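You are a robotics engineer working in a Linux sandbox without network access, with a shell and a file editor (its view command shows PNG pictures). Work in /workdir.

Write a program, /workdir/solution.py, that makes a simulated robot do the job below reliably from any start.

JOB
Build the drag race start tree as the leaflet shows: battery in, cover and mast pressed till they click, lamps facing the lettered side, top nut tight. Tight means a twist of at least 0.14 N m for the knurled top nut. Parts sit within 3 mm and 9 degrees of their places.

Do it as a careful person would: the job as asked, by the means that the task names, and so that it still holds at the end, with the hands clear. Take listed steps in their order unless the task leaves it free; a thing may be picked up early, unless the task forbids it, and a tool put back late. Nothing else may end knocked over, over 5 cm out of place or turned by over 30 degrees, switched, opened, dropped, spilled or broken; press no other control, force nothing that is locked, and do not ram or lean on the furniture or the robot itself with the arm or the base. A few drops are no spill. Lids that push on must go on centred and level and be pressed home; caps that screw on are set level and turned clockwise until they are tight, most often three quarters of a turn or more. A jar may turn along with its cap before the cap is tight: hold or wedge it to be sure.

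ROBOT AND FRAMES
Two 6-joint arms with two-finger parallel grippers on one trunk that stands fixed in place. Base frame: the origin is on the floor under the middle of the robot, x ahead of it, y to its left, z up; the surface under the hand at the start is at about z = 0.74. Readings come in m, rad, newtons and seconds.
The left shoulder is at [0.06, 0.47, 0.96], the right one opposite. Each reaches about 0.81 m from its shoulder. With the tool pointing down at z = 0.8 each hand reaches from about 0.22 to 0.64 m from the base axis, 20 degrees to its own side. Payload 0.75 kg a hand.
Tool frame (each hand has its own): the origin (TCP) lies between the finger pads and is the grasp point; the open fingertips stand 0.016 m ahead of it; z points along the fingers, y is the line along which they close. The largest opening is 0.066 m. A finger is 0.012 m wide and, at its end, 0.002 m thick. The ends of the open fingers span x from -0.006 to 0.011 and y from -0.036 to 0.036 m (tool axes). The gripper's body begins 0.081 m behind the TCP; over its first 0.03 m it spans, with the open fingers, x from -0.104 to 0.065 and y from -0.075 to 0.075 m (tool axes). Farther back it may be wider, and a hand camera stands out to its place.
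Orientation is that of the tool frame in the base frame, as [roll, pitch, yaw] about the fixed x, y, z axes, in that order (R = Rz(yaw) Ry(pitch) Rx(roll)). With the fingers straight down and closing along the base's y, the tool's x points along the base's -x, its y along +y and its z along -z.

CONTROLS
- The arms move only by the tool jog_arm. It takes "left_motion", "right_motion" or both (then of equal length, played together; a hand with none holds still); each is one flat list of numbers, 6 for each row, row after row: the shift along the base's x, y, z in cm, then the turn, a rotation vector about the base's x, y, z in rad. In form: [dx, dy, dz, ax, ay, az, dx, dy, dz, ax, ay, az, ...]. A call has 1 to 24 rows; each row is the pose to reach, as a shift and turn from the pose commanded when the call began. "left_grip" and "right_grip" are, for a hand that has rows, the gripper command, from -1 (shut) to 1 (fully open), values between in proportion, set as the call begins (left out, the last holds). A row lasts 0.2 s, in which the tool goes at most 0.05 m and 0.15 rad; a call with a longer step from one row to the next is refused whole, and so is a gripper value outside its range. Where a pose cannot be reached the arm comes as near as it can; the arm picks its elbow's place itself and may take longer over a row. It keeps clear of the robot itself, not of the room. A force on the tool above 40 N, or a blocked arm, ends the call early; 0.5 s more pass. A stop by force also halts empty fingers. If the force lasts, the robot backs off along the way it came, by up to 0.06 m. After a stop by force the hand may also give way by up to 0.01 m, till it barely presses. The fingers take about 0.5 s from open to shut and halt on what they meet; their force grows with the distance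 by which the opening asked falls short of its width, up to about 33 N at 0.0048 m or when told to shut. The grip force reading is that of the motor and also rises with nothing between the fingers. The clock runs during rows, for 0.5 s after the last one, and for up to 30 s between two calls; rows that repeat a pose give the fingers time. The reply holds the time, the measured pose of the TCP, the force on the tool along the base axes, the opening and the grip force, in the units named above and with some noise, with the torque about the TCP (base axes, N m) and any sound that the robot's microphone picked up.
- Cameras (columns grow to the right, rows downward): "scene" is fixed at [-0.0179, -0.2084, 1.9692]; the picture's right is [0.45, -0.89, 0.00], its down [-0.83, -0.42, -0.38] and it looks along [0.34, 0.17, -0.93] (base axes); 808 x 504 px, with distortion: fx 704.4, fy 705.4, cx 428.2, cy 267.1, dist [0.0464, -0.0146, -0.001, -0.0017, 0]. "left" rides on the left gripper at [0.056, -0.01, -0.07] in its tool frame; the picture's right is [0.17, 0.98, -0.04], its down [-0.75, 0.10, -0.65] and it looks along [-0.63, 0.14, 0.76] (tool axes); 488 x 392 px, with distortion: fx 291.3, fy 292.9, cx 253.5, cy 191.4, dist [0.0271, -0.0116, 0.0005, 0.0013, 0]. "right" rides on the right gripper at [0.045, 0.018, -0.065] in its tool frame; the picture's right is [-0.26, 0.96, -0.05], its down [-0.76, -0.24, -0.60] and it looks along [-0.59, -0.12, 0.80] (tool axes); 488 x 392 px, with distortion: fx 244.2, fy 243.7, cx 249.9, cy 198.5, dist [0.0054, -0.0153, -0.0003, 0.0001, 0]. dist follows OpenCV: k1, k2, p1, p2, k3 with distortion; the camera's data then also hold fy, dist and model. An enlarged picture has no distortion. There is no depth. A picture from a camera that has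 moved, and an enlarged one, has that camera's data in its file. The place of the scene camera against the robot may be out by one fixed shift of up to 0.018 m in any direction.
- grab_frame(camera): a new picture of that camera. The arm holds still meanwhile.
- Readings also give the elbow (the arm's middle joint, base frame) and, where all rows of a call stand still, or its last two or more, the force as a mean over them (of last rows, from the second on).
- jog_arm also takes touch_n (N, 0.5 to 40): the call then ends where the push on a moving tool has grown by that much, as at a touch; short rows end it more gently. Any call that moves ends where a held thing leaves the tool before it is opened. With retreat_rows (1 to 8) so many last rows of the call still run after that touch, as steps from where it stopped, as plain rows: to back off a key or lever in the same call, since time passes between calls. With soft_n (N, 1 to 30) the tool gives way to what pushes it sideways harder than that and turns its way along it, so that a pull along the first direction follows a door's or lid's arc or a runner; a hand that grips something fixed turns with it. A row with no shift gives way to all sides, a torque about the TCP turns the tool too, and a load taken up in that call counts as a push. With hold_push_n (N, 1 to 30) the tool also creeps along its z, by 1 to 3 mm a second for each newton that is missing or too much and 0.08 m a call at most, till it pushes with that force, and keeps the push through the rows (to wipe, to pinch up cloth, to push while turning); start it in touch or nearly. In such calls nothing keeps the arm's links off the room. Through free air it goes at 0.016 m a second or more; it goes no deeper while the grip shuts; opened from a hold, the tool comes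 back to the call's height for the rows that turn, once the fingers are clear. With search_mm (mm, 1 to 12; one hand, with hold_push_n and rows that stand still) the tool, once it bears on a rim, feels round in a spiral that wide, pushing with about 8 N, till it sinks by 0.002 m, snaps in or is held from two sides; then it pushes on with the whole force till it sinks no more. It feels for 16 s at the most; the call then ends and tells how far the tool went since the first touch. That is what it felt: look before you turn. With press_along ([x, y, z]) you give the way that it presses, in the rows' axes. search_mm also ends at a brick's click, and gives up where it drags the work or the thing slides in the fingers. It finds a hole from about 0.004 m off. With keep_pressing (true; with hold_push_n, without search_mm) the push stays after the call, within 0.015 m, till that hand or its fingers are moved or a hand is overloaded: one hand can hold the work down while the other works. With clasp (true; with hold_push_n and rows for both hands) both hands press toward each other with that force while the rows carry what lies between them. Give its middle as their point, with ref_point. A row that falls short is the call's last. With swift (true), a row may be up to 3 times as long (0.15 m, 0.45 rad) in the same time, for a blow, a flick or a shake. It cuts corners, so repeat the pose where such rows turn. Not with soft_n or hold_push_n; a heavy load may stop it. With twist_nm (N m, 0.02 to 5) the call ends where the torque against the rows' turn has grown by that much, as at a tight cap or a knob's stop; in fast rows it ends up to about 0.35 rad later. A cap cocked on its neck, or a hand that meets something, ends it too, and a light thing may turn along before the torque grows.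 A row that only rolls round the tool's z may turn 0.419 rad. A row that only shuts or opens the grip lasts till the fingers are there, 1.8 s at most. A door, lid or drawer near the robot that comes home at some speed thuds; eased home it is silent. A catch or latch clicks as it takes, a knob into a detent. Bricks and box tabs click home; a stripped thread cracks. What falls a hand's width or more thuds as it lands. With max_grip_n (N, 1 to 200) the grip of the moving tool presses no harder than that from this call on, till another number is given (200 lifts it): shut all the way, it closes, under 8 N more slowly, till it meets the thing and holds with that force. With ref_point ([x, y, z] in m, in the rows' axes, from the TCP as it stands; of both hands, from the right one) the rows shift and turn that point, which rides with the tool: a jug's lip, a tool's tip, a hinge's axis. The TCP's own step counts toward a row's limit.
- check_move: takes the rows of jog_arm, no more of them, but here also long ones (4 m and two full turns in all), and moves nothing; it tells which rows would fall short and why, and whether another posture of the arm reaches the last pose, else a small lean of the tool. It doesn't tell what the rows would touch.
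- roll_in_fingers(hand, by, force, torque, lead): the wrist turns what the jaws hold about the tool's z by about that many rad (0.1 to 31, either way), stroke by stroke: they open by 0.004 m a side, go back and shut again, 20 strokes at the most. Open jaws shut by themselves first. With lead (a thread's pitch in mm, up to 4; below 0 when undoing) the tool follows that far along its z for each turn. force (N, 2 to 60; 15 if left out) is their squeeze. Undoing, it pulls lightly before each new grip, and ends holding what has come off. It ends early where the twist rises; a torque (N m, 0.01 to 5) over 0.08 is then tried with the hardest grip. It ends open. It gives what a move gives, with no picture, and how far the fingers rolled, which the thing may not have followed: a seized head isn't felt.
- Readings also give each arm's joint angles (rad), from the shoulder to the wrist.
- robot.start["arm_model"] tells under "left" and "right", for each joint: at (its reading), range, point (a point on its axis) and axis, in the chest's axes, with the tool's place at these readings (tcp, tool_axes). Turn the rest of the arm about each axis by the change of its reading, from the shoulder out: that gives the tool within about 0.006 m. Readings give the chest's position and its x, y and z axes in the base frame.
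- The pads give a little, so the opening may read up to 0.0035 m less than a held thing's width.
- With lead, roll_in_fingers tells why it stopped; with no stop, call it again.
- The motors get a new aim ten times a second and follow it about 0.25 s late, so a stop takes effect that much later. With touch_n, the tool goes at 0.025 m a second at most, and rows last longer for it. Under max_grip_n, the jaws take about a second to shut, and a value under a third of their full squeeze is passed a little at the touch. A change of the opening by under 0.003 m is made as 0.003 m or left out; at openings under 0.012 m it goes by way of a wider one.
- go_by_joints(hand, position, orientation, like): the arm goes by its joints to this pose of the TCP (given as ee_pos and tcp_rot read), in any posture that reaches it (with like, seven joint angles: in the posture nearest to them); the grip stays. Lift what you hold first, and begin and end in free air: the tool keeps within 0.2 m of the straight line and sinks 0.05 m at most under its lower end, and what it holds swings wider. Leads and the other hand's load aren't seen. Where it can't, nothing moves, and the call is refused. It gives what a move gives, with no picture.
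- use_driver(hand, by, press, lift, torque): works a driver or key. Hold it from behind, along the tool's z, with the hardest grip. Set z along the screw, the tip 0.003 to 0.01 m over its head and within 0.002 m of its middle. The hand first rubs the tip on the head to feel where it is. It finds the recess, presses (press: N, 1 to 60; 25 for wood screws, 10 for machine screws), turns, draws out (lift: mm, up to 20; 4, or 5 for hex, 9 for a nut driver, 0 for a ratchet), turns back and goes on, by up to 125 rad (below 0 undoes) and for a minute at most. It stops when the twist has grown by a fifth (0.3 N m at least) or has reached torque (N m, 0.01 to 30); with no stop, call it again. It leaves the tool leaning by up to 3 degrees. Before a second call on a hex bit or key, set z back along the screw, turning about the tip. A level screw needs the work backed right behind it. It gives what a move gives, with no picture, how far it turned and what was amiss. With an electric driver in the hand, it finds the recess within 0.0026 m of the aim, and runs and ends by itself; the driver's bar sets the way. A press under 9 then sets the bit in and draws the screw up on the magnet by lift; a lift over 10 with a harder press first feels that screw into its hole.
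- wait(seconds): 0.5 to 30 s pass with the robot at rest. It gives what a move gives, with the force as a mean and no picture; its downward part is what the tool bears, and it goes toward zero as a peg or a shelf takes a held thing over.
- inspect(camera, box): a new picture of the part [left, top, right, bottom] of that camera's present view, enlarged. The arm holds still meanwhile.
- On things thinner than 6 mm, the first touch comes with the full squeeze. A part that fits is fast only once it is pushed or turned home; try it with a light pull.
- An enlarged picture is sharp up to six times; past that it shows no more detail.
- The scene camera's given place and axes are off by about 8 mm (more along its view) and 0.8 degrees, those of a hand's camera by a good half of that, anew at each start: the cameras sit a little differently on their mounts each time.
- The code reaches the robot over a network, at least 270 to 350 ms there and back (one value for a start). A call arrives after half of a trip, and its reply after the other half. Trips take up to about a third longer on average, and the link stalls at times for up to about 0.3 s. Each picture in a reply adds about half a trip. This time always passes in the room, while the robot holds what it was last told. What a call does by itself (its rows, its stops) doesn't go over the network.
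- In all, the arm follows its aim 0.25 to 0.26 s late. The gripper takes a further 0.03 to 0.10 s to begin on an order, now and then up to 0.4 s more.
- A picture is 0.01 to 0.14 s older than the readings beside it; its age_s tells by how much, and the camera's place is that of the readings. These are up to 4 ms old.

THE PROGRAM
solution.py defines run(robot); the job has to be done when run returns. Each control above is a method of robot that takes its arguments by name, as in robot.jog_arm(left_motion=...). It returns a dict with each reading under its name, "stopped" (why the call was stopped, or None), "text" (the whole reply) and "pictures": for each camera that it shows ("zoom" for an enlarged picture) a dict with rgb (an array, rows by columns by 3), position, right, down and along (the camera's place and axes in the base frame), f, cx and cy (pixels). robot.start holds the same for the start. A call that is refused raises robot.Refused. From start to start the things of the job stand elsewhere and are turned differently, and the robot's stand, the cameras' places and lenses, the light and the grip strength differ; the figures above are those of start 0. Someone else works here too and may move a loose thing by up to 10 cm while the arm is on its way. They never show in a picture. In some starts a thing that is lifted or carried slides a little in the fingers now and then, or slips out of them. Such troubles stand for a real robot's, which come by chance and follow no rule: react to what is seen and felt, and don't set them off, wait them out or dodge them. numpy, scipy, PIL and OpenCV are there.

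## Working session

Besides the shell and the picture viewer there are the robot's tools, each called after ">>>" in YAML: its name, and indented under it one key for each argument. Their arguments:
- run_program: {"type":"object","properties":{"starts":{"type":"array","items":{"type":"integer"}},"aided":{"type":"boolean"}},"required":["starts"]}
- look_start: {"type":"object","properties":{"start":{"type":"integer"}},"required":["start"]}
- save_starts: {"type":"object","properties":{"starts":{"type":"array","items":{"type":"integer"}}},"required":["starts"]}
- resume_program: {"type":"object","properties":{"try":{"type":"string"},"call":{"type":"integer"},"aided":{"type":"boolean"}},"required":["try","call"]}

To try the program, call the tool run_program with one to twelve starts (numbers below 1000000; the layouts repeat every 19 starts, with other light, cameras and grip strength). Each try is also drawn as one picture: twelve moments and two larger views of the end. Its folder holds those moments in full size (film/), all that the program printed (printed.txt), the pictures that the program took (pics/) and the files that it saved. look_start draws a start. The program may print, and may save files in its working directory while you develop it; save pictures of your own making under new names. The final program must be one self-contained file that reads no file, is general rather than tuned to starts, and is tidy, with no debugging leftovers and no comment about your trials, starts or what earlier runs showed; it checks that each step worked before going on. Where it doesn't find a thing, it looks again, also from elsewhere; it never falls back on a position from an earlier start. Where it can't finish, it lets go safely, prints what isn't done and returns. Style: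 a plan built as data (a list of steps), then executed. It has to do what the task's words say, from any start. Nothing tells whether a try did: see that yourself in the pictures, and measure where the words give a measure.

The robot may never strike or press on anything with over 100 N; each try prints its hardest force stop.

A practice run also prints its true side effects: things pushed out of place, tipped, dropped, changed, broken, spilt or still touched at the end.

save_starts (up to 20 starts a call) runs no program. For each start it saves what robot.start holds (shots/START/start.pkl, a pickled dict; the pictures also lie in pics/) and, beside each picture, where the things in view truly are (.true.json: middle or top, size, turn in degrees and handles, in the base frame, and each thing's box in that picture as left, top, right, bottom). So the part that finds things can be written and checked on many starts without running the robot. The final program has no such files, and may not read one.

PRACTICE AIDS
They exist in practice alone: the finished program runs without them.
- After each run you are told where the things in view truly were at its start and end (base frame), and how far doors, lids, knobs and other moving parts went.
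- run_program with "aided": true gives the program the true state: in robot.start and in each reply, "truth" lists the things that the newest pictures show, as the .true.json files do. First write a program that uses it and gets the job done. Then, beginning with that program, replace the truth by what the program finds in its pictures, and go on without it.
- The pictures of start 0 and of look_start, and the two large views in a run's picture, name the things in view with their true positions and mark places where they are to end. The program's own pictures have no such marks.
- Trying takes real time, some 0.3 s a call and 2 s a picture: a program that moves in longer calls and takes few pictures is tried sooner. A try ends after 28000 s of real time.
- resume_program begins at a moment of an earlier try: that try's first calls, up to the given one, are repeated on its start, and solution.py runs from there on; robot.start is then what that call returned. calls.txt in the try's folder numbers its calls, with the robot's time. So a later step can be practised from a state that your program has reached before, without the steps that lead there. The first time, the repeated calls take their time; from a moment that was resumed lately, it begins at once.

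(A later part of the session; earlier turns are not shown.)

```bash
cd /workdir && ls runs/046_start295 && cat runs/046_start295/printed.txt | head -60 && tail -30 runs/046_start295/calls.txt && wc -l src/*.py
```

```text
calls.txt
film
film.png
pics
printed.txt
solution.py
slide on lamp pod 4 (amber): jog_arm was refused: row 1 steps farther than a row can; nothing moved
slide on lamp pod 4 (amber): jog_arm was refused: row 1 steps farther than a row can; nothing moved
slide on lamp pod 4 (amber): jog_arm was refused: row 1 steps farther than a row can; nothing moved
slide on lamp pod 4 (amber): jog_arm was refused: row 1 steps farther than a row can; nothing moved
slide on lamp pod 4 (amber): jog_arm was refused: row 1 steps farther than a row can; nothing moved
slide on lamp pod 4 (amber): jog_arm was refused: row 1 steps farther than a row can; nothing moved
slide on lamp pod 4 (amber): jog_arm was refused: row 1 steps farther than a row can; nothing moved
slide on lamp pod 4 (amber): jog_arm was refused: row 1 steps farther than a row can; nothing moved
Not done: slide on lamp pod 4 (amber); slide on lamp pod 5 (amber); slide on lamp pod 6 (white); screw the top nut tight
let go: jog_arm was refused: row 1 steps farther than a row can; nothing moved
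let go: jog_arm was refused: row 1 steps farther than a row can; nothing moved
let go: jog_arm was refused: row 1 steps farther than a row can; nothing moved
487 1334.3 s jog_arm
488 1336.0 s jog_arm
489 1337.6 s jog_arm
490 1342.3 s jog_arm
491 1346.7 s jog_arm
492 1347.0 s inspect
493 1350.4 s jog_arm
494 1352.8 s jog_arm
495 1355.2 s jog_arm
496 1357.7 s jog_arm
497 1360.1 s jog_arm
498 1362.5 s jog_arm
499 1365.0 s jog_arm
500 1367.4 s jog_arm
501 1369.9 s jog_arm
502 1372.3 s jog_arm
503 1374.8 s jog_arm
504 1377.2 s jog_arm
505 1379.7 s jog_arm
506 1380.9 s jog_arm
507 1383.1 s jog_arm
508 1384.6 s jog_arm
509 1387.4 s jog_arm
510 1387.8 s inspect
511 1390.9 s jog_arm
512 1392.2 s jog_arm
513 1395.0 s jog_arm
514 1400.3 s jog_arm
515 1405.5 s jog_arm
516 1410.8 s jog_arm
    94 src/a_geom.py
   199 src/b_view.py
   307 src/c_edges.py
   166 src/d_shapes.py
   354 src/e_arm.py
   489 src/f_bench.py
   402 src/g_plan.py
   414 src/h_build.py
    51 src/i_run.py
  2476 total
```

```bash
cd /workdir && cat src/e_arm.py
```

```text
# ---------------------------------------------------------------- the arms

HALF_PLAY = np.array([5.0, 11.5, 7.5, 2.5, 2.5, 4.5]) * 1e-3     # each joint's friction band, rad
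RUN_UP = np.array([8, 7, 9, 8, -16, 14]) * 1e-3                  # and its last stretch of way to a fine position
STIFFNESS = np.array([43.0, 265.0, 227.0, 78.0, 37.0, 10.4])     # of each joint's servo, N m/rad
MOST_LAG = 0.035                                                 # of a joint behind its command in free air, rad
MOVING = [0, 1, 3, 4, 5, 6]                                      # the six real joints among the seven read
TIP = np.array([3.4, 0.0, 15.5]) * MM                            # middle between the fingertips, tool frame
FULL_WIDTH = 66 * MM
CAMERA_SLACK = (6 * MM,) * 3 + (0.008,) * 3 + (FIXED,)


class Trouble(Exception):
    """A step did not work out as planned."""


class Chain:
    """Closed-form kinematics of one arm: a waist, two links and a three-axis wrist."""

    def __init__(self, model, chest):
        points, tcp = apply(chest, model["point"]), apply(chest, model["tcp"])
        self.shoulder = points[1]
        self.upper, self.fore = norm(points[3] - points[1]), norm(points[5] - points[3])
        self.hand = norm(tcp - points[5])
        q = self.joints(frame(np.array(model["tool_axes"]).T, tcp))
        axes = gap(self.tool(q), self.tool(q + 0.01 * np.eye(6)))[:, 3:]
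        self.signs = np.sign((axes * np.array(model["axis"])[MOVING]).sum(1))
        self.zero = q - self.signs * np.array(model["at"])[MOVING]
        self.limits = np.sort([self.angles(ends) for ends in np.array(model["range"]).T], axis=0).T

    def angles(self, readings):
        return self.signs * readings[MOVING] + self.zero

    @staticmethod
    def _swing(about_z, about_y):
        cz, sz, cy, sy = np.cos(about_z), np.sin(about_z), np.cos(about_y), np.sin(about_y)
        return np.stack([cz * cy, -sz, cz * sy, sz * cy, cz, sz * sy, -sy, 0 * sy, cy], -1).reshape(cz.shape + (3, 3))

    def links(self, q):
        """Elbow, wrist and tool pose for one set of joint angles or for an array of sets."""
        fore = self._swing(q[..., 0], q[..., 1] + q[..., 2])
        elbow = self.shoulder + self.upper * self._swing(q[..., 0], q[..., 1])[..., 2]
        wrist = elbow + self.fore * fore[..., 2]
        tool = np.zeros(q.shape[:-1] + (4, 4)) + np.eye(4)
        tool[..., :3, :3] = fore @ self._swing(q[..., 3], q[..., 4]) @ self._swing(q[..., 5], 0 * q[..., 5])
        tool[..., :3, 3] = wrist + self.hand * tool[..., :3, 2]
        return elbow, wrist, tool

    def tool(self, q):
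        return self.links(q)[2]

    def joints(self, tool):
        """Joint angles for tool poses; out of reach, the elbow comes out straight."""
        to = tool[..., :3, 3] - self.hand * tool[..., :3, 2] - self.shoulder
        bend = (norm(to) ** 2 - self.upper ** 2 - self.fore ** 2) / (2 * self.upper * self.fore)
        elbow = np.arccos(np.clip(bend, -1, 1))
        waist = np.arctan2(to[..., 1], to[..., 0])
        shoulder = np.arctan2(norm(to[..., :2]), to[..., 2]) - np.arctan2(
            self.fore * np.sin(elbow), self.upper + self.fore * np.cos(elbow))
        rest = np.swapaxes(self._swing(waist, shoulder + elbow), -1, -2) @ tool[..., :3, :3]
        return np.stack([waist, shoulder, elbow, np.arctan2(rest[..., 1, 2], rest[..., 0, 2]),
                         np.arccos(np.clip(rest[..., 2, 2], -1, 1)),
                         np.arctan2(rest[..., 2, 1], -rest[..., 2, 0])], -1)

    @staticmethod
    def burden(q):
        """How much of its greatest load by gravity each joint bears."""
        level, plumb = np.sin(q[..., 1] + q[..., 2]), np.cos(q[..., 1] + q[..., 2])
        roll, pitch = q[..., 3], q[..., 4]
        elbow = level + 0.25 * (level * np.cos(pitch) + plumb * np.cos(roll) * np.sin(pitch))
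        return np.stack([0 * roll, 0.6 * np.sin(q[..., 1]) + 0.4 * elbow, elbow, -level * np.sin(roll) * np.sin(pitch),
                         plumb * np.sin(pitch) + level * np.cos(roll) * np.cos(pitch), 0 * roll], -1)


class Calibration:
    """Where the tool truly is over the mat for given joint readings, learned from the hand's pictures."""

    SPREAD = np.r_[[0.015] * 3, 0.008, 0.008, 0.04,      # the robot's stand
                   [0.001] * 3, 0.008, 0.008, 0.04,      # the tool on the wrist
                   FIXED, [0.03] * 4, FIXED,             # the joints' zeros
                   FIXED, [0.02] * 4, FIXED]             # the joints' give under gravity
    NOISE = np.r_[[0.7 * MM] * 3, [0.003] * 3]

    def __init__(self, chain, stand):
        self.chain, self.stand = chain, stand
        self.values = np.zeros(len(self.SPREAD))
        self.doubt = np.diag(self.SPREAD ** 2)
        self.touch_up = np.eye(4)
        self.samples = []

    def _ends(self, values):
        pivot = shift(*self.chain.shoulder)
        return nudged(self.stand @ pivot, values[:6]) @ inverse(pivot), nudged(self.touch_up, values[6:12])

    def links(self, q, values=None):
        values = self.values if values is None else values
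        stand, mount = self._ends(values)
        elbow, wrist, tool = self.chain.links(q + values[12:18] + values[18:] * self.chain.burden(q))
        return apply(stand, elbow), apply(stand, wrist), stand @ tool @ mount

    def tool(self, q, values=None):
        return self.links(q, values)[2]

    def joints(self, tool):
        stand, mount = self._ends(self.values)
        true = self.chain.joints(inverse(stand) @ tool @ inverse(mount))
        q = true
        for _ in range(3):
            q = true - self.values[12:18] - self.values[18:] * self.chain.burden(q)
        return q

    def _slopes(self, q):
        here = self.tool(q)
        return np.stack([gap(here, self.tool(q, self.values + step)) for step in 1e-5 * np.eye(len(self.values))], -1) / 1e-5

    def uncertainty(self, q):
        slopes = self._slopes(q)[:2]
        return float(np.sqrt(np.trace(slopes @ self.doubt @ slopes.T)))

    def learn(self, q, tool):
        self.samples = [sample for sample in self.samples if norm(sample[0] - q) > 0.05] + [(q, tool)]
        angles, tools = map(np.array, zip(*self.samples))
        self.touch_up = np.eye(4)
        for leeway in (1e3, 4.0, 4.0):
            miss = gap(self.tool(angles), tools) / self.NOISE
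            trust = 1 / np.sqrt(1 + (norm(miss)[:, None] / leeway) ** 2)
            slopes = (self._slopes(angles) * (trust / self.NOISE)[..., None]).reshape(-1, len(self.values))
            self.doubt = np.linalg.inv(slopes.T @ slopes + np.diag(self.SPREAD ** -2))
            self.values += self.doubt @ (slopes.T @ (trust * miss).ravel() - self.values / self.SPREAD ** 2)
        self.touch_up = inverse(self.tool(q)) @ tool


class Link:
    """The line to the robot: keeps the newest readings and what the microphone has heard."""

    def __init__(self, robot):
        self.robot, self.start, self.readings = robot, robot.start, robot.start
        self.clicks = 0

    def call(self, control, **arguments):
        try:
            reply = getattr(self.robot, control)(**arguments)
        except self.robot.Refused as refusal:
            raise Trouble(f"{control} was refused: {refusal}") from refusal
        if "left_ee_pos" in reply:
            self.readings = reply
        self.clicks += any(sound in reply["text"].partition("heard")[2] for sound in ("snap", "click"))
        return reply

    def picture(self, camera, pose, points=None):
        """The camera's whole view, or an enlargement of the part that shows the points."""
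        whole = View(self.start["pictures"][camera])
        whole.pose = pose
        low, high = np.zeros(2), whole.size
        if points is not None:
            pixels = np.clip(whole.project(points), 0, whole.size)
            size = whole.size * np.clip((np.ptp(pixels, axis=0) / whole.size).max() * 1.15, 1 / 6, 1)
            low = np.clip((pixels.min(0) + pixels.max(0) - size) / 2, 0, whole.size - size)
            high = low + size
        view = View(self.call("inspect", camera=camera, box=np.r_[low, high].astype(int).tolist())["pictures"]["zoom"])
        view.pose = pose
        return view


class Arm:
    """One arm: its readings, its hand camera, and moves that allow for the joints' sag and friction."""

    SAG = np.array([0.0, 0.026, 0.010, 0.004, 0.008, 0.0])

    def __init__(self, link, name):
        self.link, self.name = link, name
        self.chain = Chain(link.start["arm_model"][name], shift(*link.start["chest position"]))
        self.calibration = Calibration(self.chain, np.eye(4))
        self.mount = inverse(self.chain.tool(self.q)) @ View(link.start["pictures"][name]).given
        self.mount_known = False
        self.load = np.eye(4)          # the pose of what it holds, in the tool frame
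        self.side = np.zeros(6)        # where in its friction band each joint's command lies, -1 to 1
        self.bias = np.zeros(6)
        self.aim = self._commands(self.q, self.side)

    def reading(self, what):
        return np.asarray(self.link.readings[f"{self.name}_{what}"], float)

    @property
    def q(self):
        return self.chain.angles(self.reading("joint angles"))

    @property
    def pose(self):
        return self.calibration.tool(self.q)

    @property
    def width(self):
        return float(self.reading("width"))

    @property
    def shoulder(self):
        return apply(self.calibration.stand, self.chain.shoulder)

    def picture(self, points=None):
        return self.link.picture(self.name, self.pose @ self.mount, points)

    def _commands(self, q, side):
        return q - self.SAG * self.chain.burden(q) + self.bias + side * HALF_PLAY

    def _levers(self, point):
        """How a point that rides with the tool moves with each joint."""
        tools = self.calibration.tool(self.q + 1e-5 * np.eye(6)) @ shift(*point)
        return (tools[:, :3, 3] - apply(self.pose, point)) / 1e-5

    def send(self, commands, width=None, **options):
        """Play rows of joint commands."""
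        if width is not None:
            options[f"{self.name}_grip"] = float(np.clip(2 * width / FULL_WIDTH - 1, -1, 1))
        commands = np.clip(np.unwrap([self.aim, *commands], axis=0)[1:], *self.chain.limits.T)
        for batch in np.array_split(commands, -(-len(commands) // 24)):
            rows = gap(self.chain.tool(self.aim), self.chain.tool(batch)) * (100, 100, 100, 1, 1, 1)
            reply = self.link.call("jog_arm", **{f"{self.name}_motion": rows.round(5).ravel().tolist()}, **options)
            self.aim = batch[-1]
            if reply["stopped"]:
                self.resume()
                raise Trouble(f"the {self.name} arm was stopped: {reply['stopped']}")

    def resume(self):
        """Take up the command anew after the robot has changed it by itself."""
        self.side, self.bias = np.zeros(6), np.zeros(6)
        self.aim = self._commands(self.q, self.side)

    def grip(self, width, rows=1):
        self.send([self.aim] * rows, width)

    def _relearn(self, start):
        """After a move in free air, what is left between command and reading is the joints' own lag."""
        lead = self.aim - self._commands(self.q, 0)
        moved = ((self.q - start) * self.side > 0.001) | (np.abs(self.q - start) > 0.03)
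        self.side = np.where(moved & (np.abs(self.side) > 0.99), self.side, np.clip(lead / HALF_PLAY, -1, 1))
        self.bias = np.clip(self.bias + lead - self.side * HALF_PLAY, -MOST_LAG, MOST_LAG)

    def follow(self, path, width=None):
        """Run through joint readings, a row each."""
        start = last = self.q
        commands = []
        for q in path:
            self.side = np.clip(self.side + (q - last) / 0.0007, -1, 1)
            commands.append(self._commands(q, self.side))
            last = q
        self.send(commands + commands[-1:] * 2, width)
        self._relearn(start)

    def line(self, goal, step, start=None):
        """Joint readings along the straight way to a tool pose."""
        start = self.pose if start is None else start
        way = gap(start, goal)
        rows = int(max(norm(way[:3]) / step, norm(way[3:]) / min(8 * step, 0.1))) + 1
        return self.calibration.joints(np.array([nudged(start, way * (row + 1) / rows) for row in range(rows)]))

    def arc(self, start, end):
        """Joint readings along the way by the joints between two postures, easing in and out."""
        rows = 2
        while True:
            share = np.linspace(0, 1, rows + 1)
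            path = start + np.outer(share - 0.04 * np.sin(2 * np.pi * share), end - start)
            steps = gap(self.chain.tool(path[:-1]), self.chain.tool(path[1:]))
            if norm(steps[:, :3]).max() < 0.03 and norm(steps[:, 3:]).max() < 0.11:
                return path[1:]
            rows += 1 + rows // 8

    def glide(self, goal, step=8 * MM):
        self.follow(self.line(goal, step))

    def rub(self, goal, force, point):
        """Glide slowly to a pose while a point that rides with the tool pushes with a force."""
        path, give = self.line(goal, MM), self._levers(point) @ force / STIFFNESS
        self.side = np.clip((path[-1] - self.q) / 0.01 + give / HALF_PLAY, -1, 1)
        commands = self._commands(path, self.side) + give
        self.send([*commands, commands[-1], commands[-1]])

    def _shifted(self, way):
        """The command moved without any turn, which is the finest move that the arm has."""
        return self.chain.joints(shift(*way @ self.calibration.stand[:3, :3]) @ self.chain.tool(self.aim))

    def _level(self, command, like):
        """The command with its wrist set so that the tool points as in another."""
        way = self.chain.links(command)[1] - self.chain.links(like)[1]
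        return self.chain.joints(shift(*way) @ self.chain.tool(like))

    def home_in(self, goal, point=TIP, within=0.5 * MM):
        """Set the tool in free air; False if it bears on something instead.

        Every joint comes in from the same side each time, so that its lag repeats.
        """
        self.side = np.sign(RUN_UP)
        command = self._commands(self.calibration.joints(goal), self.side)
        for attempt in range(12):
            back = command - RUN_UP - 2.6 * self.side * HALF_PLAY
            self.send([(self.aim + back) / 2, back, back, command - RUN_UP,
                       *(self._level(command - RUN_UP * share, command) for share in (0.65, 0.3, 0, 0))])
            if self.reading("ft_force")[2] > 10:
                return False
            lead = command - self._commands(self.q, self.side)
            self.bias = np.clip(self.bias + lead / min(attempt + 1, 4), -MOST_LAG, MOST_LAG)
            miss = gap(self.pose @ shift(*point), goal @ shift(*point)) / (1 + 0.06 * attempt)
            if norm(miss[:2]) < within and abs(miss[2]) < 2 * MM and np.abs(miss[3:] / (2, 2, 1)).max() < 0.006:
                break
            command = self._commands(self.calibration.joints(goal), self.side)
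        return True

    def lower(self, depth, step=2 * MM):
        """Go straight down from where home_in has set the tool."""
        rows = [self._shifted(-UP * down) for down in np.linspace(0, depth, 2 + int(abs(depth) / step))[1:]]
        self.send(rows + rows[-1:])

    def sink_to(self, height):
        for _ in range(2):
            if self.pose[2, 3] > height + 0.8 * MM:
                self.lower(self.pose[2, 3] - height, 3 * MM)

    def press(self, *forces, point=TIP):
        """Push with each of these forces in turn on what the tool bears against."""
        q, levers, rows = self.q, self._levers(point), [self.aim]
        for force in forces:
            give = levers @ force / STIFFNESS
            self.side = np.clip(give / HALF_PLAY * 4, -1, 1)
            goal = self._commands(q, self.side) + give
            rows += list(np.linspace(rows[-1], goal, 2 + int(norm(goal - rows[-1]) / 0.015))[1:])
        self.send(rows[1:] + rows[-1:] * 2)

    def press_on(self, force):
        """Bring a push that is under way to this force as read, and ease what it has to the sides."""
        missing = force + self.calibration.stand[:3, :3] @ self.reading("ft_force")
        goal = self.aim + self._levers(TIP) @ (missing * (0.5, 0.5, 1)) / STIFFNESS
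        self.send([*np.linspace(self.aim, goal, 4)[1:], goal, goal])

    def drag(self, way):
        """Draw a thing that is too heavy to lift over the table, learning the force that this takes."""
        start, force = self.pose, 3 * UP + 2 * unit(way)
        for _ in range(20 + int(norm(way) / (8 * MM))):
            done = (self.pose - start)[:3, 3] @ unit(way)
            if done > norm(way) - 3 * MM:
                return
            goal = shift(*unit(way) * min(done + 12 * MM, norm(way) + 3 * MM)) @ start
            q = self.calibration.joints(goal)
            self.side = np.clip((q - self.q) / 0.005, -1, 1)
            command = self._commands(q, self.side) + self._levers(TIP) @ force / STIFFNESS
            self.send([*np.linspace(self.aim, command, 4)[1:], command])
            force[:2] += 150 * (goal - self.pose)[:2, 3]
            if norm(force) > 25:
                break
        raise Trouble("what the hand holds does not slide")

    def roll(self, angle):
        """Turn the wrist's last joint alone."""
        self.send(self.aim + np.outer(np.linspace(0, angle, 4)[1:], np.eye(6)[5]))
```

```bash
cd /workdir && cat src/h_build.py src/i_run.py
```

```text
# ---------------------------------------------------------------- the work

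FIRM_TWIST, TIGHT_TWIST = 0.22, 0.17     # N m on the nut: aimed at, and the least that is taken for tight


class Builder:
    """Carries out the steps. Each can be begun anew after a Trouble, once recover has emptied the hand."""

    def __init__(self, robot, parts):
        self.link = Link(robot)
        self.arms = [Arm(self.link, name) for name in ("left", "right")]
        self.bench = Bench(self.link, self.arms, parts)
        self.planner = Planner(self.bench)
        self.arm = None        # the arm that is out over the mat
        self.move = None       # the move that is under way
        self.twin = np.eye(4)  # the seat, in the base's frame, that the held part is bound for
        self.touch_up = np.zeros(3)
        self.rounds = 0        # how often the mat has been searched
        self.misses = 0        # how often the present part has failed to go in
        self.moments = []      # the wrist's torque readings while it turns the nut; most are its own friction

    # ---- getting about and looking

    def use(self, arm):
        """Only one arm at a time is out over the mat."""
        if self.arm not in (None, arm):
            self.travel(self.arm.calibration.tool(self.planner.parking(self.arm)))
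        self.arm = arm

    def travel(self, goal, width=None):
        self.arm.follow(self.planner.path(self.arm, goal), width)

    def look_round(self, arm, needed, effort):
        """Look over the mat with a hand's camera, till the arm is calibrated and the needed parts are found."""
        bench = self.bench
        for pose in self.planner.lookouts(arm, (0.8 * self.rounds) % 2.0):
            if len(arm.calibration.samples) < 3 or needed & set(bench.missing()):
                self.use(arm)
                self.travel(pose, FULL_WIDTH)
                bench.find(bench.overview([bench.look(arm)]), effort)

    def search(self, *needed):
        """Find those of the parts whose place is not known, with every camera and with growing effort."""
        needed, bench = set(needed), self.bench
        for effort in (1, 2):
            if needed & set(bench.missing()):
                self.rounds += 1
                self.use(None)
                bench.review(effort)
                for arm in self.arms:
                    self.look_round(arm, needed, effort)
        for part in needed & set(bench.missing()):
            raise Trouble(f"the {part.name} was not found")

    def close_look(self, *points):
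        return [self.bench.look(self.arm), self.arm.picture(np.vstack(points))]

    def locate(self, part, views):
        if not self.bench.refit(self.arm, part, views):
            raise Trouble(f"the {part.name} is not to be seen where it was")

    # ---- taking and setting down

    @property
    def gripping(self):
        return -4 * MM < self.arm.width - self.move.width < 3 * MM

    def check_grip(self):
        if not self.gripping:
            raise Trouble(f"the fingers do not hold the {self.move.part.name}")

    def take_hold(self, move):
        arm, part, planned = move.arm, move.part, move.part.pose
        self.use(arm)
        self.move = move
        self.travel(shift(z=hover_height(part)) @ planned @ move.grasp, move.opening)
        self.locate(part, [self.bench.look(arm)])
        if part.kind is NUT and part.pose[2, 2] > 0.9:
            part.pose = frame(planned[:3, :3], part.pose[:3, 3])
        if norm(gap(planned, part.pose) / np.repeat([8 * MM, 0.2], 3)) > 1:
            raise Trouble(f"the {part.name} lies otherwise than it seemed")
        tool = part.pose @ move.grasp
        clear = shift(z=16 * MM + abs(tool[2, 1]) * move.opening / 2) @ tool
        arm.glide(shift(z=6 * MM) @ clear)
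        if not arm.home_in(clear, within=0.8 * MM):
            raise Trouble(f"something keeps the fingers from the {part.name}")
        arm.sink_to(tool[2, 3])
        arm.grip(0, rows=3)
        if not self.gripping:
            self.bench.forget(part)
        self.check_grip()
        arm.load = shift(*apply(inverse(arm.pose), apply(tool, TIP)) * (1, 0, 1) - TIP) @ inverse(move.hold)

    def pick(self, move):
        self.take_hold(move)
        arm, start = self.arm, self.arm.pose
        self.bench.held, self.planner.leeway = move.part, 0.0
        arm.glide(shift(z=30 * MM) @ start, 4 * MM)
        if arm.pose[2, 3] < start[2, 3] + 15 * MM and arm.reading("ft_force")[2] < -10:
            arm.resume()
            self.let_go(move.part.pose)
            raise Trouble(f"the {move.part.name} does not come away")

    def let_go(self, pose):
        """Open the fingers on a part that has come to lie at this pose, and draw the hand off upward."""
        arm, part = self.arm, self.move.part
        self.bench.held = None
        self.bench.put(part, pose)
        arm.press(0 * UP)
        arm.grip(max(self.move.opening, arm.width + 4 * MM), rows=2)
        arm.glide(self.planner.raised(arm, arm.pose, arm.pose[2, 3] + hover_height(part)), 6 * MM)

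    def set_down(self, goal):
        """Put the held part on the mat, as level as the way it sits in the fingers allows."""
        arm, part = self.arm, self.bench.held
        rim = BLOCK_TOP * MM if part.kind is MAST else 0.0
        for _ in range(3):
            self.travel(shift(z=HOVER) @ goal @ self.move.hold)
            self.bench.refit_held(arm, [self.bench.look(arm)])
            self.check_grip()
            tool = goal @ inverse(arm.load)
            if self.planner.strain(arm, tool, level_view=True) == np.inf:
                tool = goal @ self.move.hold
            arm.glide(shift(z=rim + 14 * MM) @ tool)
            if arm.home_in(shift(z=rim + 8 * MM) @ tool, arm.load[:3, 3], 0.5 * MM if rim else 2 * MM):
                arm.lower(part.lowest(arm.pose @ arm.load) - part.lowest(goal) + 2 * MM)
            if part.lowest(arm.pose @ arm.load) < part.lowest(goal) + 7 * MM:
                break
        self.let_go(goal)
        self.bench.refit(arm, part, [self.bench.look(arm)])

    def slide(self, move):
        """Draw the base, which is too heavy to lift, over the mat."""
        bench = self.bench
        self.take_hold(move)
        way = (move.goal - bench.base.pose)[:3, 3]
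        bench.put(bench.base, None)
        self.arm.drag(way)
        self.let_go(move.goal)
        self.locate(bench.base, [bench.look(self.arm)])

    def ferry(self, part, move):
        """Make a move that brings a part, or a thing that keeps the fingers from it, to a better place."""
        if move is None:
            self.bench.put(part, None)
            self.planner.leeway = min(self.planner.leeway + 4 * MM, 12 * MM)
            raise Trouble(f"no way was found to move the {part.name}")
        self.pick(move)
        self.set_down(move.goal)
        self.search(part, move.part)

    def take_aside(self, part):
        self.ferry(part, self.planner.ferrying(part) or self.planner.unblocking(part))

    def fetch(self, part):
        """Take the part in a grasp with which it can be fitted."""
        for ferried in range(5):
            move = self.planner.next_move(part, ferried)
            if move is not None and move.fits:
                self.twin = inverse(self.bench.base.pose) @ move.goal
                return self.pick(move)
            self.ferry(part, move)
        raise Trouble(f"the {part.name} cannot be grasped")

    # ---- putting parts in

    def over_seat(self, height):
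        return shift(*self.touch_up + height * UP) @ self.bench.base.pose @ self.twin

    @property
    def height(self):
        """Of the held part over its seat."""
        return (self.arm.pose @ self.arm.load)[2, 3] - self.over_seat(0)[2, 3]

    def sits(self, part, rise):
        """Whether a part was last seen square over its seat, and no higher than this."""
        if part.pose is None:
            return False
        seat = self.bench.base.pose @ part.seat
        off = apply(inverse(seat), part.place) - part.middle
        swing = wrap(yaw_of(part.pose) - yaw_of(seat), part.kind.period)
        behind, play = (0.4 * MM, 2 * MM) if part.kind is BATTERY else (0, 3 * MM)
        return norm(off[:2] - (0, behind)) < play and off[2] < rise and np.hypot(tilt_of(part.pose), swing) < 0.09

    def measure(self, part):
        """Find the held part and the place where it goes in from the same pictures."""
        arm, bench = self.arm, self.bench
        self.travel(self.planner.viewpoint(arm, self.over_seat(part.entry + LEAD_IN) @ inverse(arm.load)))
        views = self.close_look(apply(arm.pose @ arm.load, np.minimum(part.corners, 0.04)),
                                apply(bench.base.pose, bench.mouth(part).rows[:, :3]))
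        self.check_grip()
        bench.refit_held(arm, views)
        self.locate(bench.base, views)
        self.touch_up = bench.mouth_error(arm, part, views)
        if not self.planner.workable(arm, self.over_seat(0)):
            raise Trouble(f"the {part.name} has slid in the fingers")

    def line_up(self, pose):
        arm = self.arm
        arm.glide(shift(z=6 * MM) @ pose @ inverse(arm.load), 5 * MM)
        return arm.home_in(pose @ inverse(arm.load), arm.load[:3, 3])

    def work_down(self, height):
        """Lower the held part to this height, rocking it where it catches; False if it stays caught."""
        arm = self.arm
        arm.lower(self.height - height + 1.5 * MM)
        for sideways in (1.0, 1.8):
            if self.height > height + 1.5 * MM:
                arm.press(*circle(sideways, -4, 8), -3 * UP, point=arm.load[:3, 3])
        return self.height < height + 1.5 * MM

    def straight_in(self, part):
        depth = {BATTERY: part.entry, MAST: part.entry - 3 * MM, POD: 21 * MM, NUT: 5.5 * MM}[part.kind]
        heights = np.linspace(part.entry, part.entry - depth, 2 + int(depth / (8 * MM)))[1:]
        return self.line_up(self.over_seat(part.entry + 3 * MM)) and all(map(self.work_down, heights))

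    def corner_first(self, _):
        """Hook one corner of the cover over the rim, draw it against the rim's corner, and lay the cover down."""
        arm = self.arm
        hooks = self.planner.hooks(arm, self.over_seat(0))
        out, corner, lean = hooks[self.misses % len(hooks)]
        if not self.line_up(self.over_seat(20 * MM) @ shift(*1.6 * MM * out) @ lean):
            return False
        arm.sink_to((self.over_seat(1.6 * MM) @ lean @ inverse(arm.load))[2, 3])
        draw, hook = -1.8 * self.over_seat(0)[:3, :3] @ out, apply(arm.load, corner)
        arm.press(draw / 2 - UP, draw - UP, point=hook)
        arm.rub(arm.pose @ arm.load @ inverse(lean) @ inverse(arm.load), draw - UP, hook)
        arm.press(draw / 2 - 3 * UP, point=arm.load[:3, 3])
        return self.height < 2.8 * MM or self.work_down(1.3 * MM)

    def insert(self, part):
        """Take the part and lower it into its place, aiming a little wider after each miss."""
        self.fetch(part)
        way_in = self.corner_first if part.kind is COVER else self.straight_in
        for _ in range(4):
            self.measure(part)
            self.link.clicks = 0
            self.touch_up += about_z(2.4 * self.misses) @ (0.4 * MM * np.sqrt(self.misses % 12), 0, 0)
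            if way_in(part) or self.link.clicks:
                return self.check_grip()
            self.misses += 1
            self.arm.press(0 * UP)
            self.arm.glide(shift(z=part.entry + LEAD_IN - self.height) @ self.arm.pose, 3 * MM)
        raise Trouble(f"the {part.name} did not go in")

    def check_seat(self, part, rise):
        """See that a part that was let go sits in its place, no higher than this."""
        arm, bench = self.move.arm, self.bench
        self.use(arm)
        lookout = self.over_seat(max(part.release + hover_height(part), part.entry)) @ self.move.hold
        way = gap(arm.pose, lookout)
        if norm(way[:2]) > 20 * MM:
            self.travel(lookout, self.move.opening)
        elif way[2] > 10 * MM:
            arm.glide(self.planner.raised(arm, arm.pose, lookout[2, 3]), 6 * MM)
        views = self.close_look(apply(bench.base.pose @ part.seat, part.corners))
        self.locate(bench.base, views)
        part.pose = bench.find_in_seat(arm, part, views)
        if not self.sits(part, rise):
            raise Trouble(f"the {part.name} does not sit in its place")

    def put_in(self, part, rise):
        """Bring a part into its place, unless it is there already, and let go of it."""
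        if not self.sits(part, rise):
            self.insert(part)
            self.arm.lower(self.height - part.release + 2 * MM, 5 * MM)
            if not part.release:
                self.arm.press(-6 * UP)
            self.let_go(self.bench.base.pose @ part.seat)
        self.check_seat(part, rise)

    def press_home(self, part):
        """Press on top of the cover with shut fingers, or on the mast's shoulder with the fingers round its stud."""
        arm, bench = self.arm, self.bench
        tool, top = arm.pose, part.corners[:, 2].max()
        if part.kind is MAST:
            top = MAST_NECK * MM * part.scale
            arm, tool = self.planner.pressing(bench.base.pose @ part.seat, top)
            self.use(arm)
            self.travel(shift(z=HOVER) @ tool, self.move.opening)
            self.locate(bench.base, [bench.look(arm)])
        tool = frame(tool[:3, :3], apply(bench.base.pose @ part.seat, top * UP)) @ shift(*-TIP)
        arm.glide(shift(z=16 * MM) @ tool)
        arm.home_in(shift(z=(3 if part.kind is MAST else 8) * MM) @ tool, within=0.8 * MM)
        arm.grip(0, rows=3)
        arm.lower(arm.pose[2, 3] - tool[2, 3] + 2 * MM)
        for force in (10, 16, 22, 26, 29, 32, 34, 36):
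            if not self.link.clicks and arm.pose[2, 3] > tool[2, 3] - 8 * MM:
                (arm.press if force < 25 else arm.press_on)(-force * UP)
        self.let_go(bench.base.pose @ part.seat)

    def mark_done(self, part):
        part.seated = True
        self.bench.put(self.bench.base, self.bench.base.pose)
        self.misses = self.link.clicks = 0

    # ---- the nut

    @property
    def tip_height(self):
        """Of the fingertips over the top pod."""
        return apply(self.arm.pose, TIP)[2] - self.over_seat(0)[2, 3]

    def wind_back(self, part):
        """Let go of the nut, turn the wrist back well clear of the top pod, and take hold again in line with the stud."""
        arm, bench = self.arm, self.bench
        arm.press(0 * UP)
        arm.grip(self.move.width + 20 * MM, rows=2)
        arm.glide(shift(z=18 * MM - self.tip_height) @ arm.pose, 4 * MM)
        arm.follow(arm.arc(arm.q, np.r_[arm.q[:5], arm.chain.limits[5, 0] + 0.2]))
        views = self.close_look(apply(bench.base.pose, bench.mouth(part).rows[:, :3]))
        self.locate(bench.base, views)
        self.touch_up = bench.mouth_error(arm, part, views)
        part.pose = shift(z=3 * MM) @ bench.base.pose @ part.seat
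        tool = frame(about_z(yaw_of(arm.pose @ frame(DOWN))) @ DOWN, self.over_seat(TIP[2] + 7 * MM)[:3, 3])
        arm.glide(shift(z=6 * MM) @ tool, 5 * MM)
        arm.home_in(tool, np.zeros(3))
        arm.grip(0, rows=3)
        self.check_grip()

    def turn_nut(self, bearing):
        """One stroke of the wrist, bearing down so that the base stays put; gives the greatest twist that it felt."""
        arm, twists, greatest = self.arm, [0.0], 0.0
        arm.press(-bearing * UP)
        while (arm.q[5] < arm.chain.limits[5, 1] - 0.4 and self.tip_height > 2 * MM
               and greatest < FIRM_TWIST and min(twists[-20:]) < 0.08):
            arm.roll(0.3 if twists[-1] < 0.08 else 0.06)
            self.moments.append(arm.reading("moment")[2])
            twists.append(self.moments[-1] - np.median(self.moments[:60]))
            greatest = max(greatest, min(twists[-2:]))
        return greatest

    # ---- after a mishap

    def recover(self):
        """Empty the hand: put back what it still holds, and note where a lost part may have gone."""
        arm, part = self.arm, self.bench.held
        if part is not None:
            arm.grip(0, rows=2)
            if self.gripping:
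                arm.press(0 * UP)
                return self.set_down(part.pose)
            seat = None if self.bench.base.pose is None else self.bench.base.pose @ part.seat
            self.let_go(seat if seat is not None and norm(gap(seat, arm.pose @ arm.load)[:2]) < 8 * MM else None)
        elif self.move is not None and arm is not None and arm.pose[2, 3] < 0.21:
            self.let_go(self.move.part.pose)

    # ---- the steps

    def survey(self, _):
        bench = self.bench
        if not len(bench.bare):
            for arm in self.arms:
                arm.follow(arm.arc(arm.q, self.planner.parking(arm)))
            bench.find(bench.find_mat())
        for arm in self.arms:
            self.look_round(arm, set(bench.parts), 0)
        self.search(*set(bench.parts) - {bench.block})
        bench.first_poses = [(part, part.pose) for part in bench.standing()]

    def make_room(self, _):
        """Slide the base within easy reach, and take aside what the tree would shut in."""
        planner, base = self.planner, self.bench.base
        self.search(*set(self.bench.parts) - {self.bench.block})
        planner.choose_site()
        if planner.site is not None:
            for _ in self.bench.parts:
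                if planner.in_the_way():
                    self.take_aside(planner.in_the_way()[0])
            move, planner.site = None if planner.in_the_way() else planner.sliding(), None
            if move is None:
                raise Trouble("there is no room to slide the base")
            self.slide(move)
        for part in self.bench.standing(base, self.bench.block, self.bench.mast):
            if planner.shut_in(part):
                self.take_aside(part)

    def lay_in(self, part):
        self.search(self.bench.base, part)
        self.put_in(part, 2.2 * MM)
        self.mark_done(part)

    def click_in(self, part):
        self.search(self.bench.base, *[part] * (not self.link.clicks))
        if not self.link.clicks:
            self.put_in(part, 0.75 * part.entry)
        if not self.link.clicks:
            self.press_home(part)
        if not self.link.clicks:
            raise Trouble(f"the {part.name} did not click")
        self.mark_done(part)

    def screw_on(self, part):
        bench, bearing = self.bench, 5.0
        self.search(bench.base, part)
        if self.sits(part, 0.7 * part.entry):
            self.check_seat(part, 0.7 * part.entry)
        else:
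            self.insert(part)
            bench.held, part.pose = None, shift(z=5 * MM) @ bench.base.pose @ part.seat
            self.turn_nut(bearing)
        twist = 0.0
        for _ in range(16):
            before = bench.base.pose
            self.wind_back(part)
            if twist > 0.08:
                bearing = np.clip(bearing + (3 if abs(gap(before, bench.base.pose)[5]) > 0.1 else -2), 1, 12)
            twist = self.turn_nut(bearing)
            if twist > TIGHT_TWIST:
                self.let_go(bench.base.pose @ part.seat)
                self.check_seat(part, 3.5 * MM)
                return self.mark_done(part)
        raise Trouble("the nut does not get tight")

# ---------------------------------------------------------------- the plan

LAMPS = ("red", "green", "amber", "amber", "amber", "white")     # from the foot of the mast up
TREE_TOP = PLATE_TOP + MAST_TOP
TRIES = 8


@dataclass
class Step:
    task: str
    action: Callable
    part: Part = None


def make_plan():
    return [
        Step("find the parts", Builder.survey),
        Step("bring the base within reach", Builder.make_room),
        Step("lay the battery in its bay", Builder.lay_in, Part("battery", BATTERY, "blue", (BAY_X, -0.8, BAY_FLOOR), BAY_TOP)),
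        Step("press the cover on till it clicks", Builder.click_in, Part("cover", COVER, None, (BAY_X, 0, PLATE_TOP), BAY_TOP)),
        Step("press the mast in till it clicks", Builder.click_in, Part("mast", MAST, None, (SOCKET_X, 0, PLATE_TOP), SOCKET_TOP)),
        *(Step(f"slide on lamp pod {level + 1} ({tint})", Builder.lay_in,
               Part(f"{tint} pod", POD, tint, (SOCKET_X, 0, SOCKET_TOP + level * POD_HEIGHT), TREE_TOP))
          for level, tint in enumerate(LAMPS)),
        Step("screw the top nut tight", Builder.screw_on,
             Part("nut", NUT, "amber", (SOCKET_X, 0, SOCKET_TOP + len(LAMPS) * POD_HEIGHT), TREE_TOP)),
    ]


def carry_out(builder, step):
    for attempt in range(TRIES):
        try:
            if attempt:
                builder.recover()
            step.action(builder, step.part)
            return True
        except Exception as trouble:
            print(f"{step.task}: {trouble}")
    return False


def run(robot):
    plan = make_plan()
    builder = Builder(robot, [step.part for step in plan if step.part])
    for index, step in enumerate(plan):
        if not carry_out(builder, step):
            print("Not done: " + "; ".join(step.task for step in plan[index:]))
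            carry_out(builder, Step("let go", lambda *_: builder.recover()))
            break
    carry_out(builder, Step("take the hands clear", lambda *_: builder.use(None)))
```

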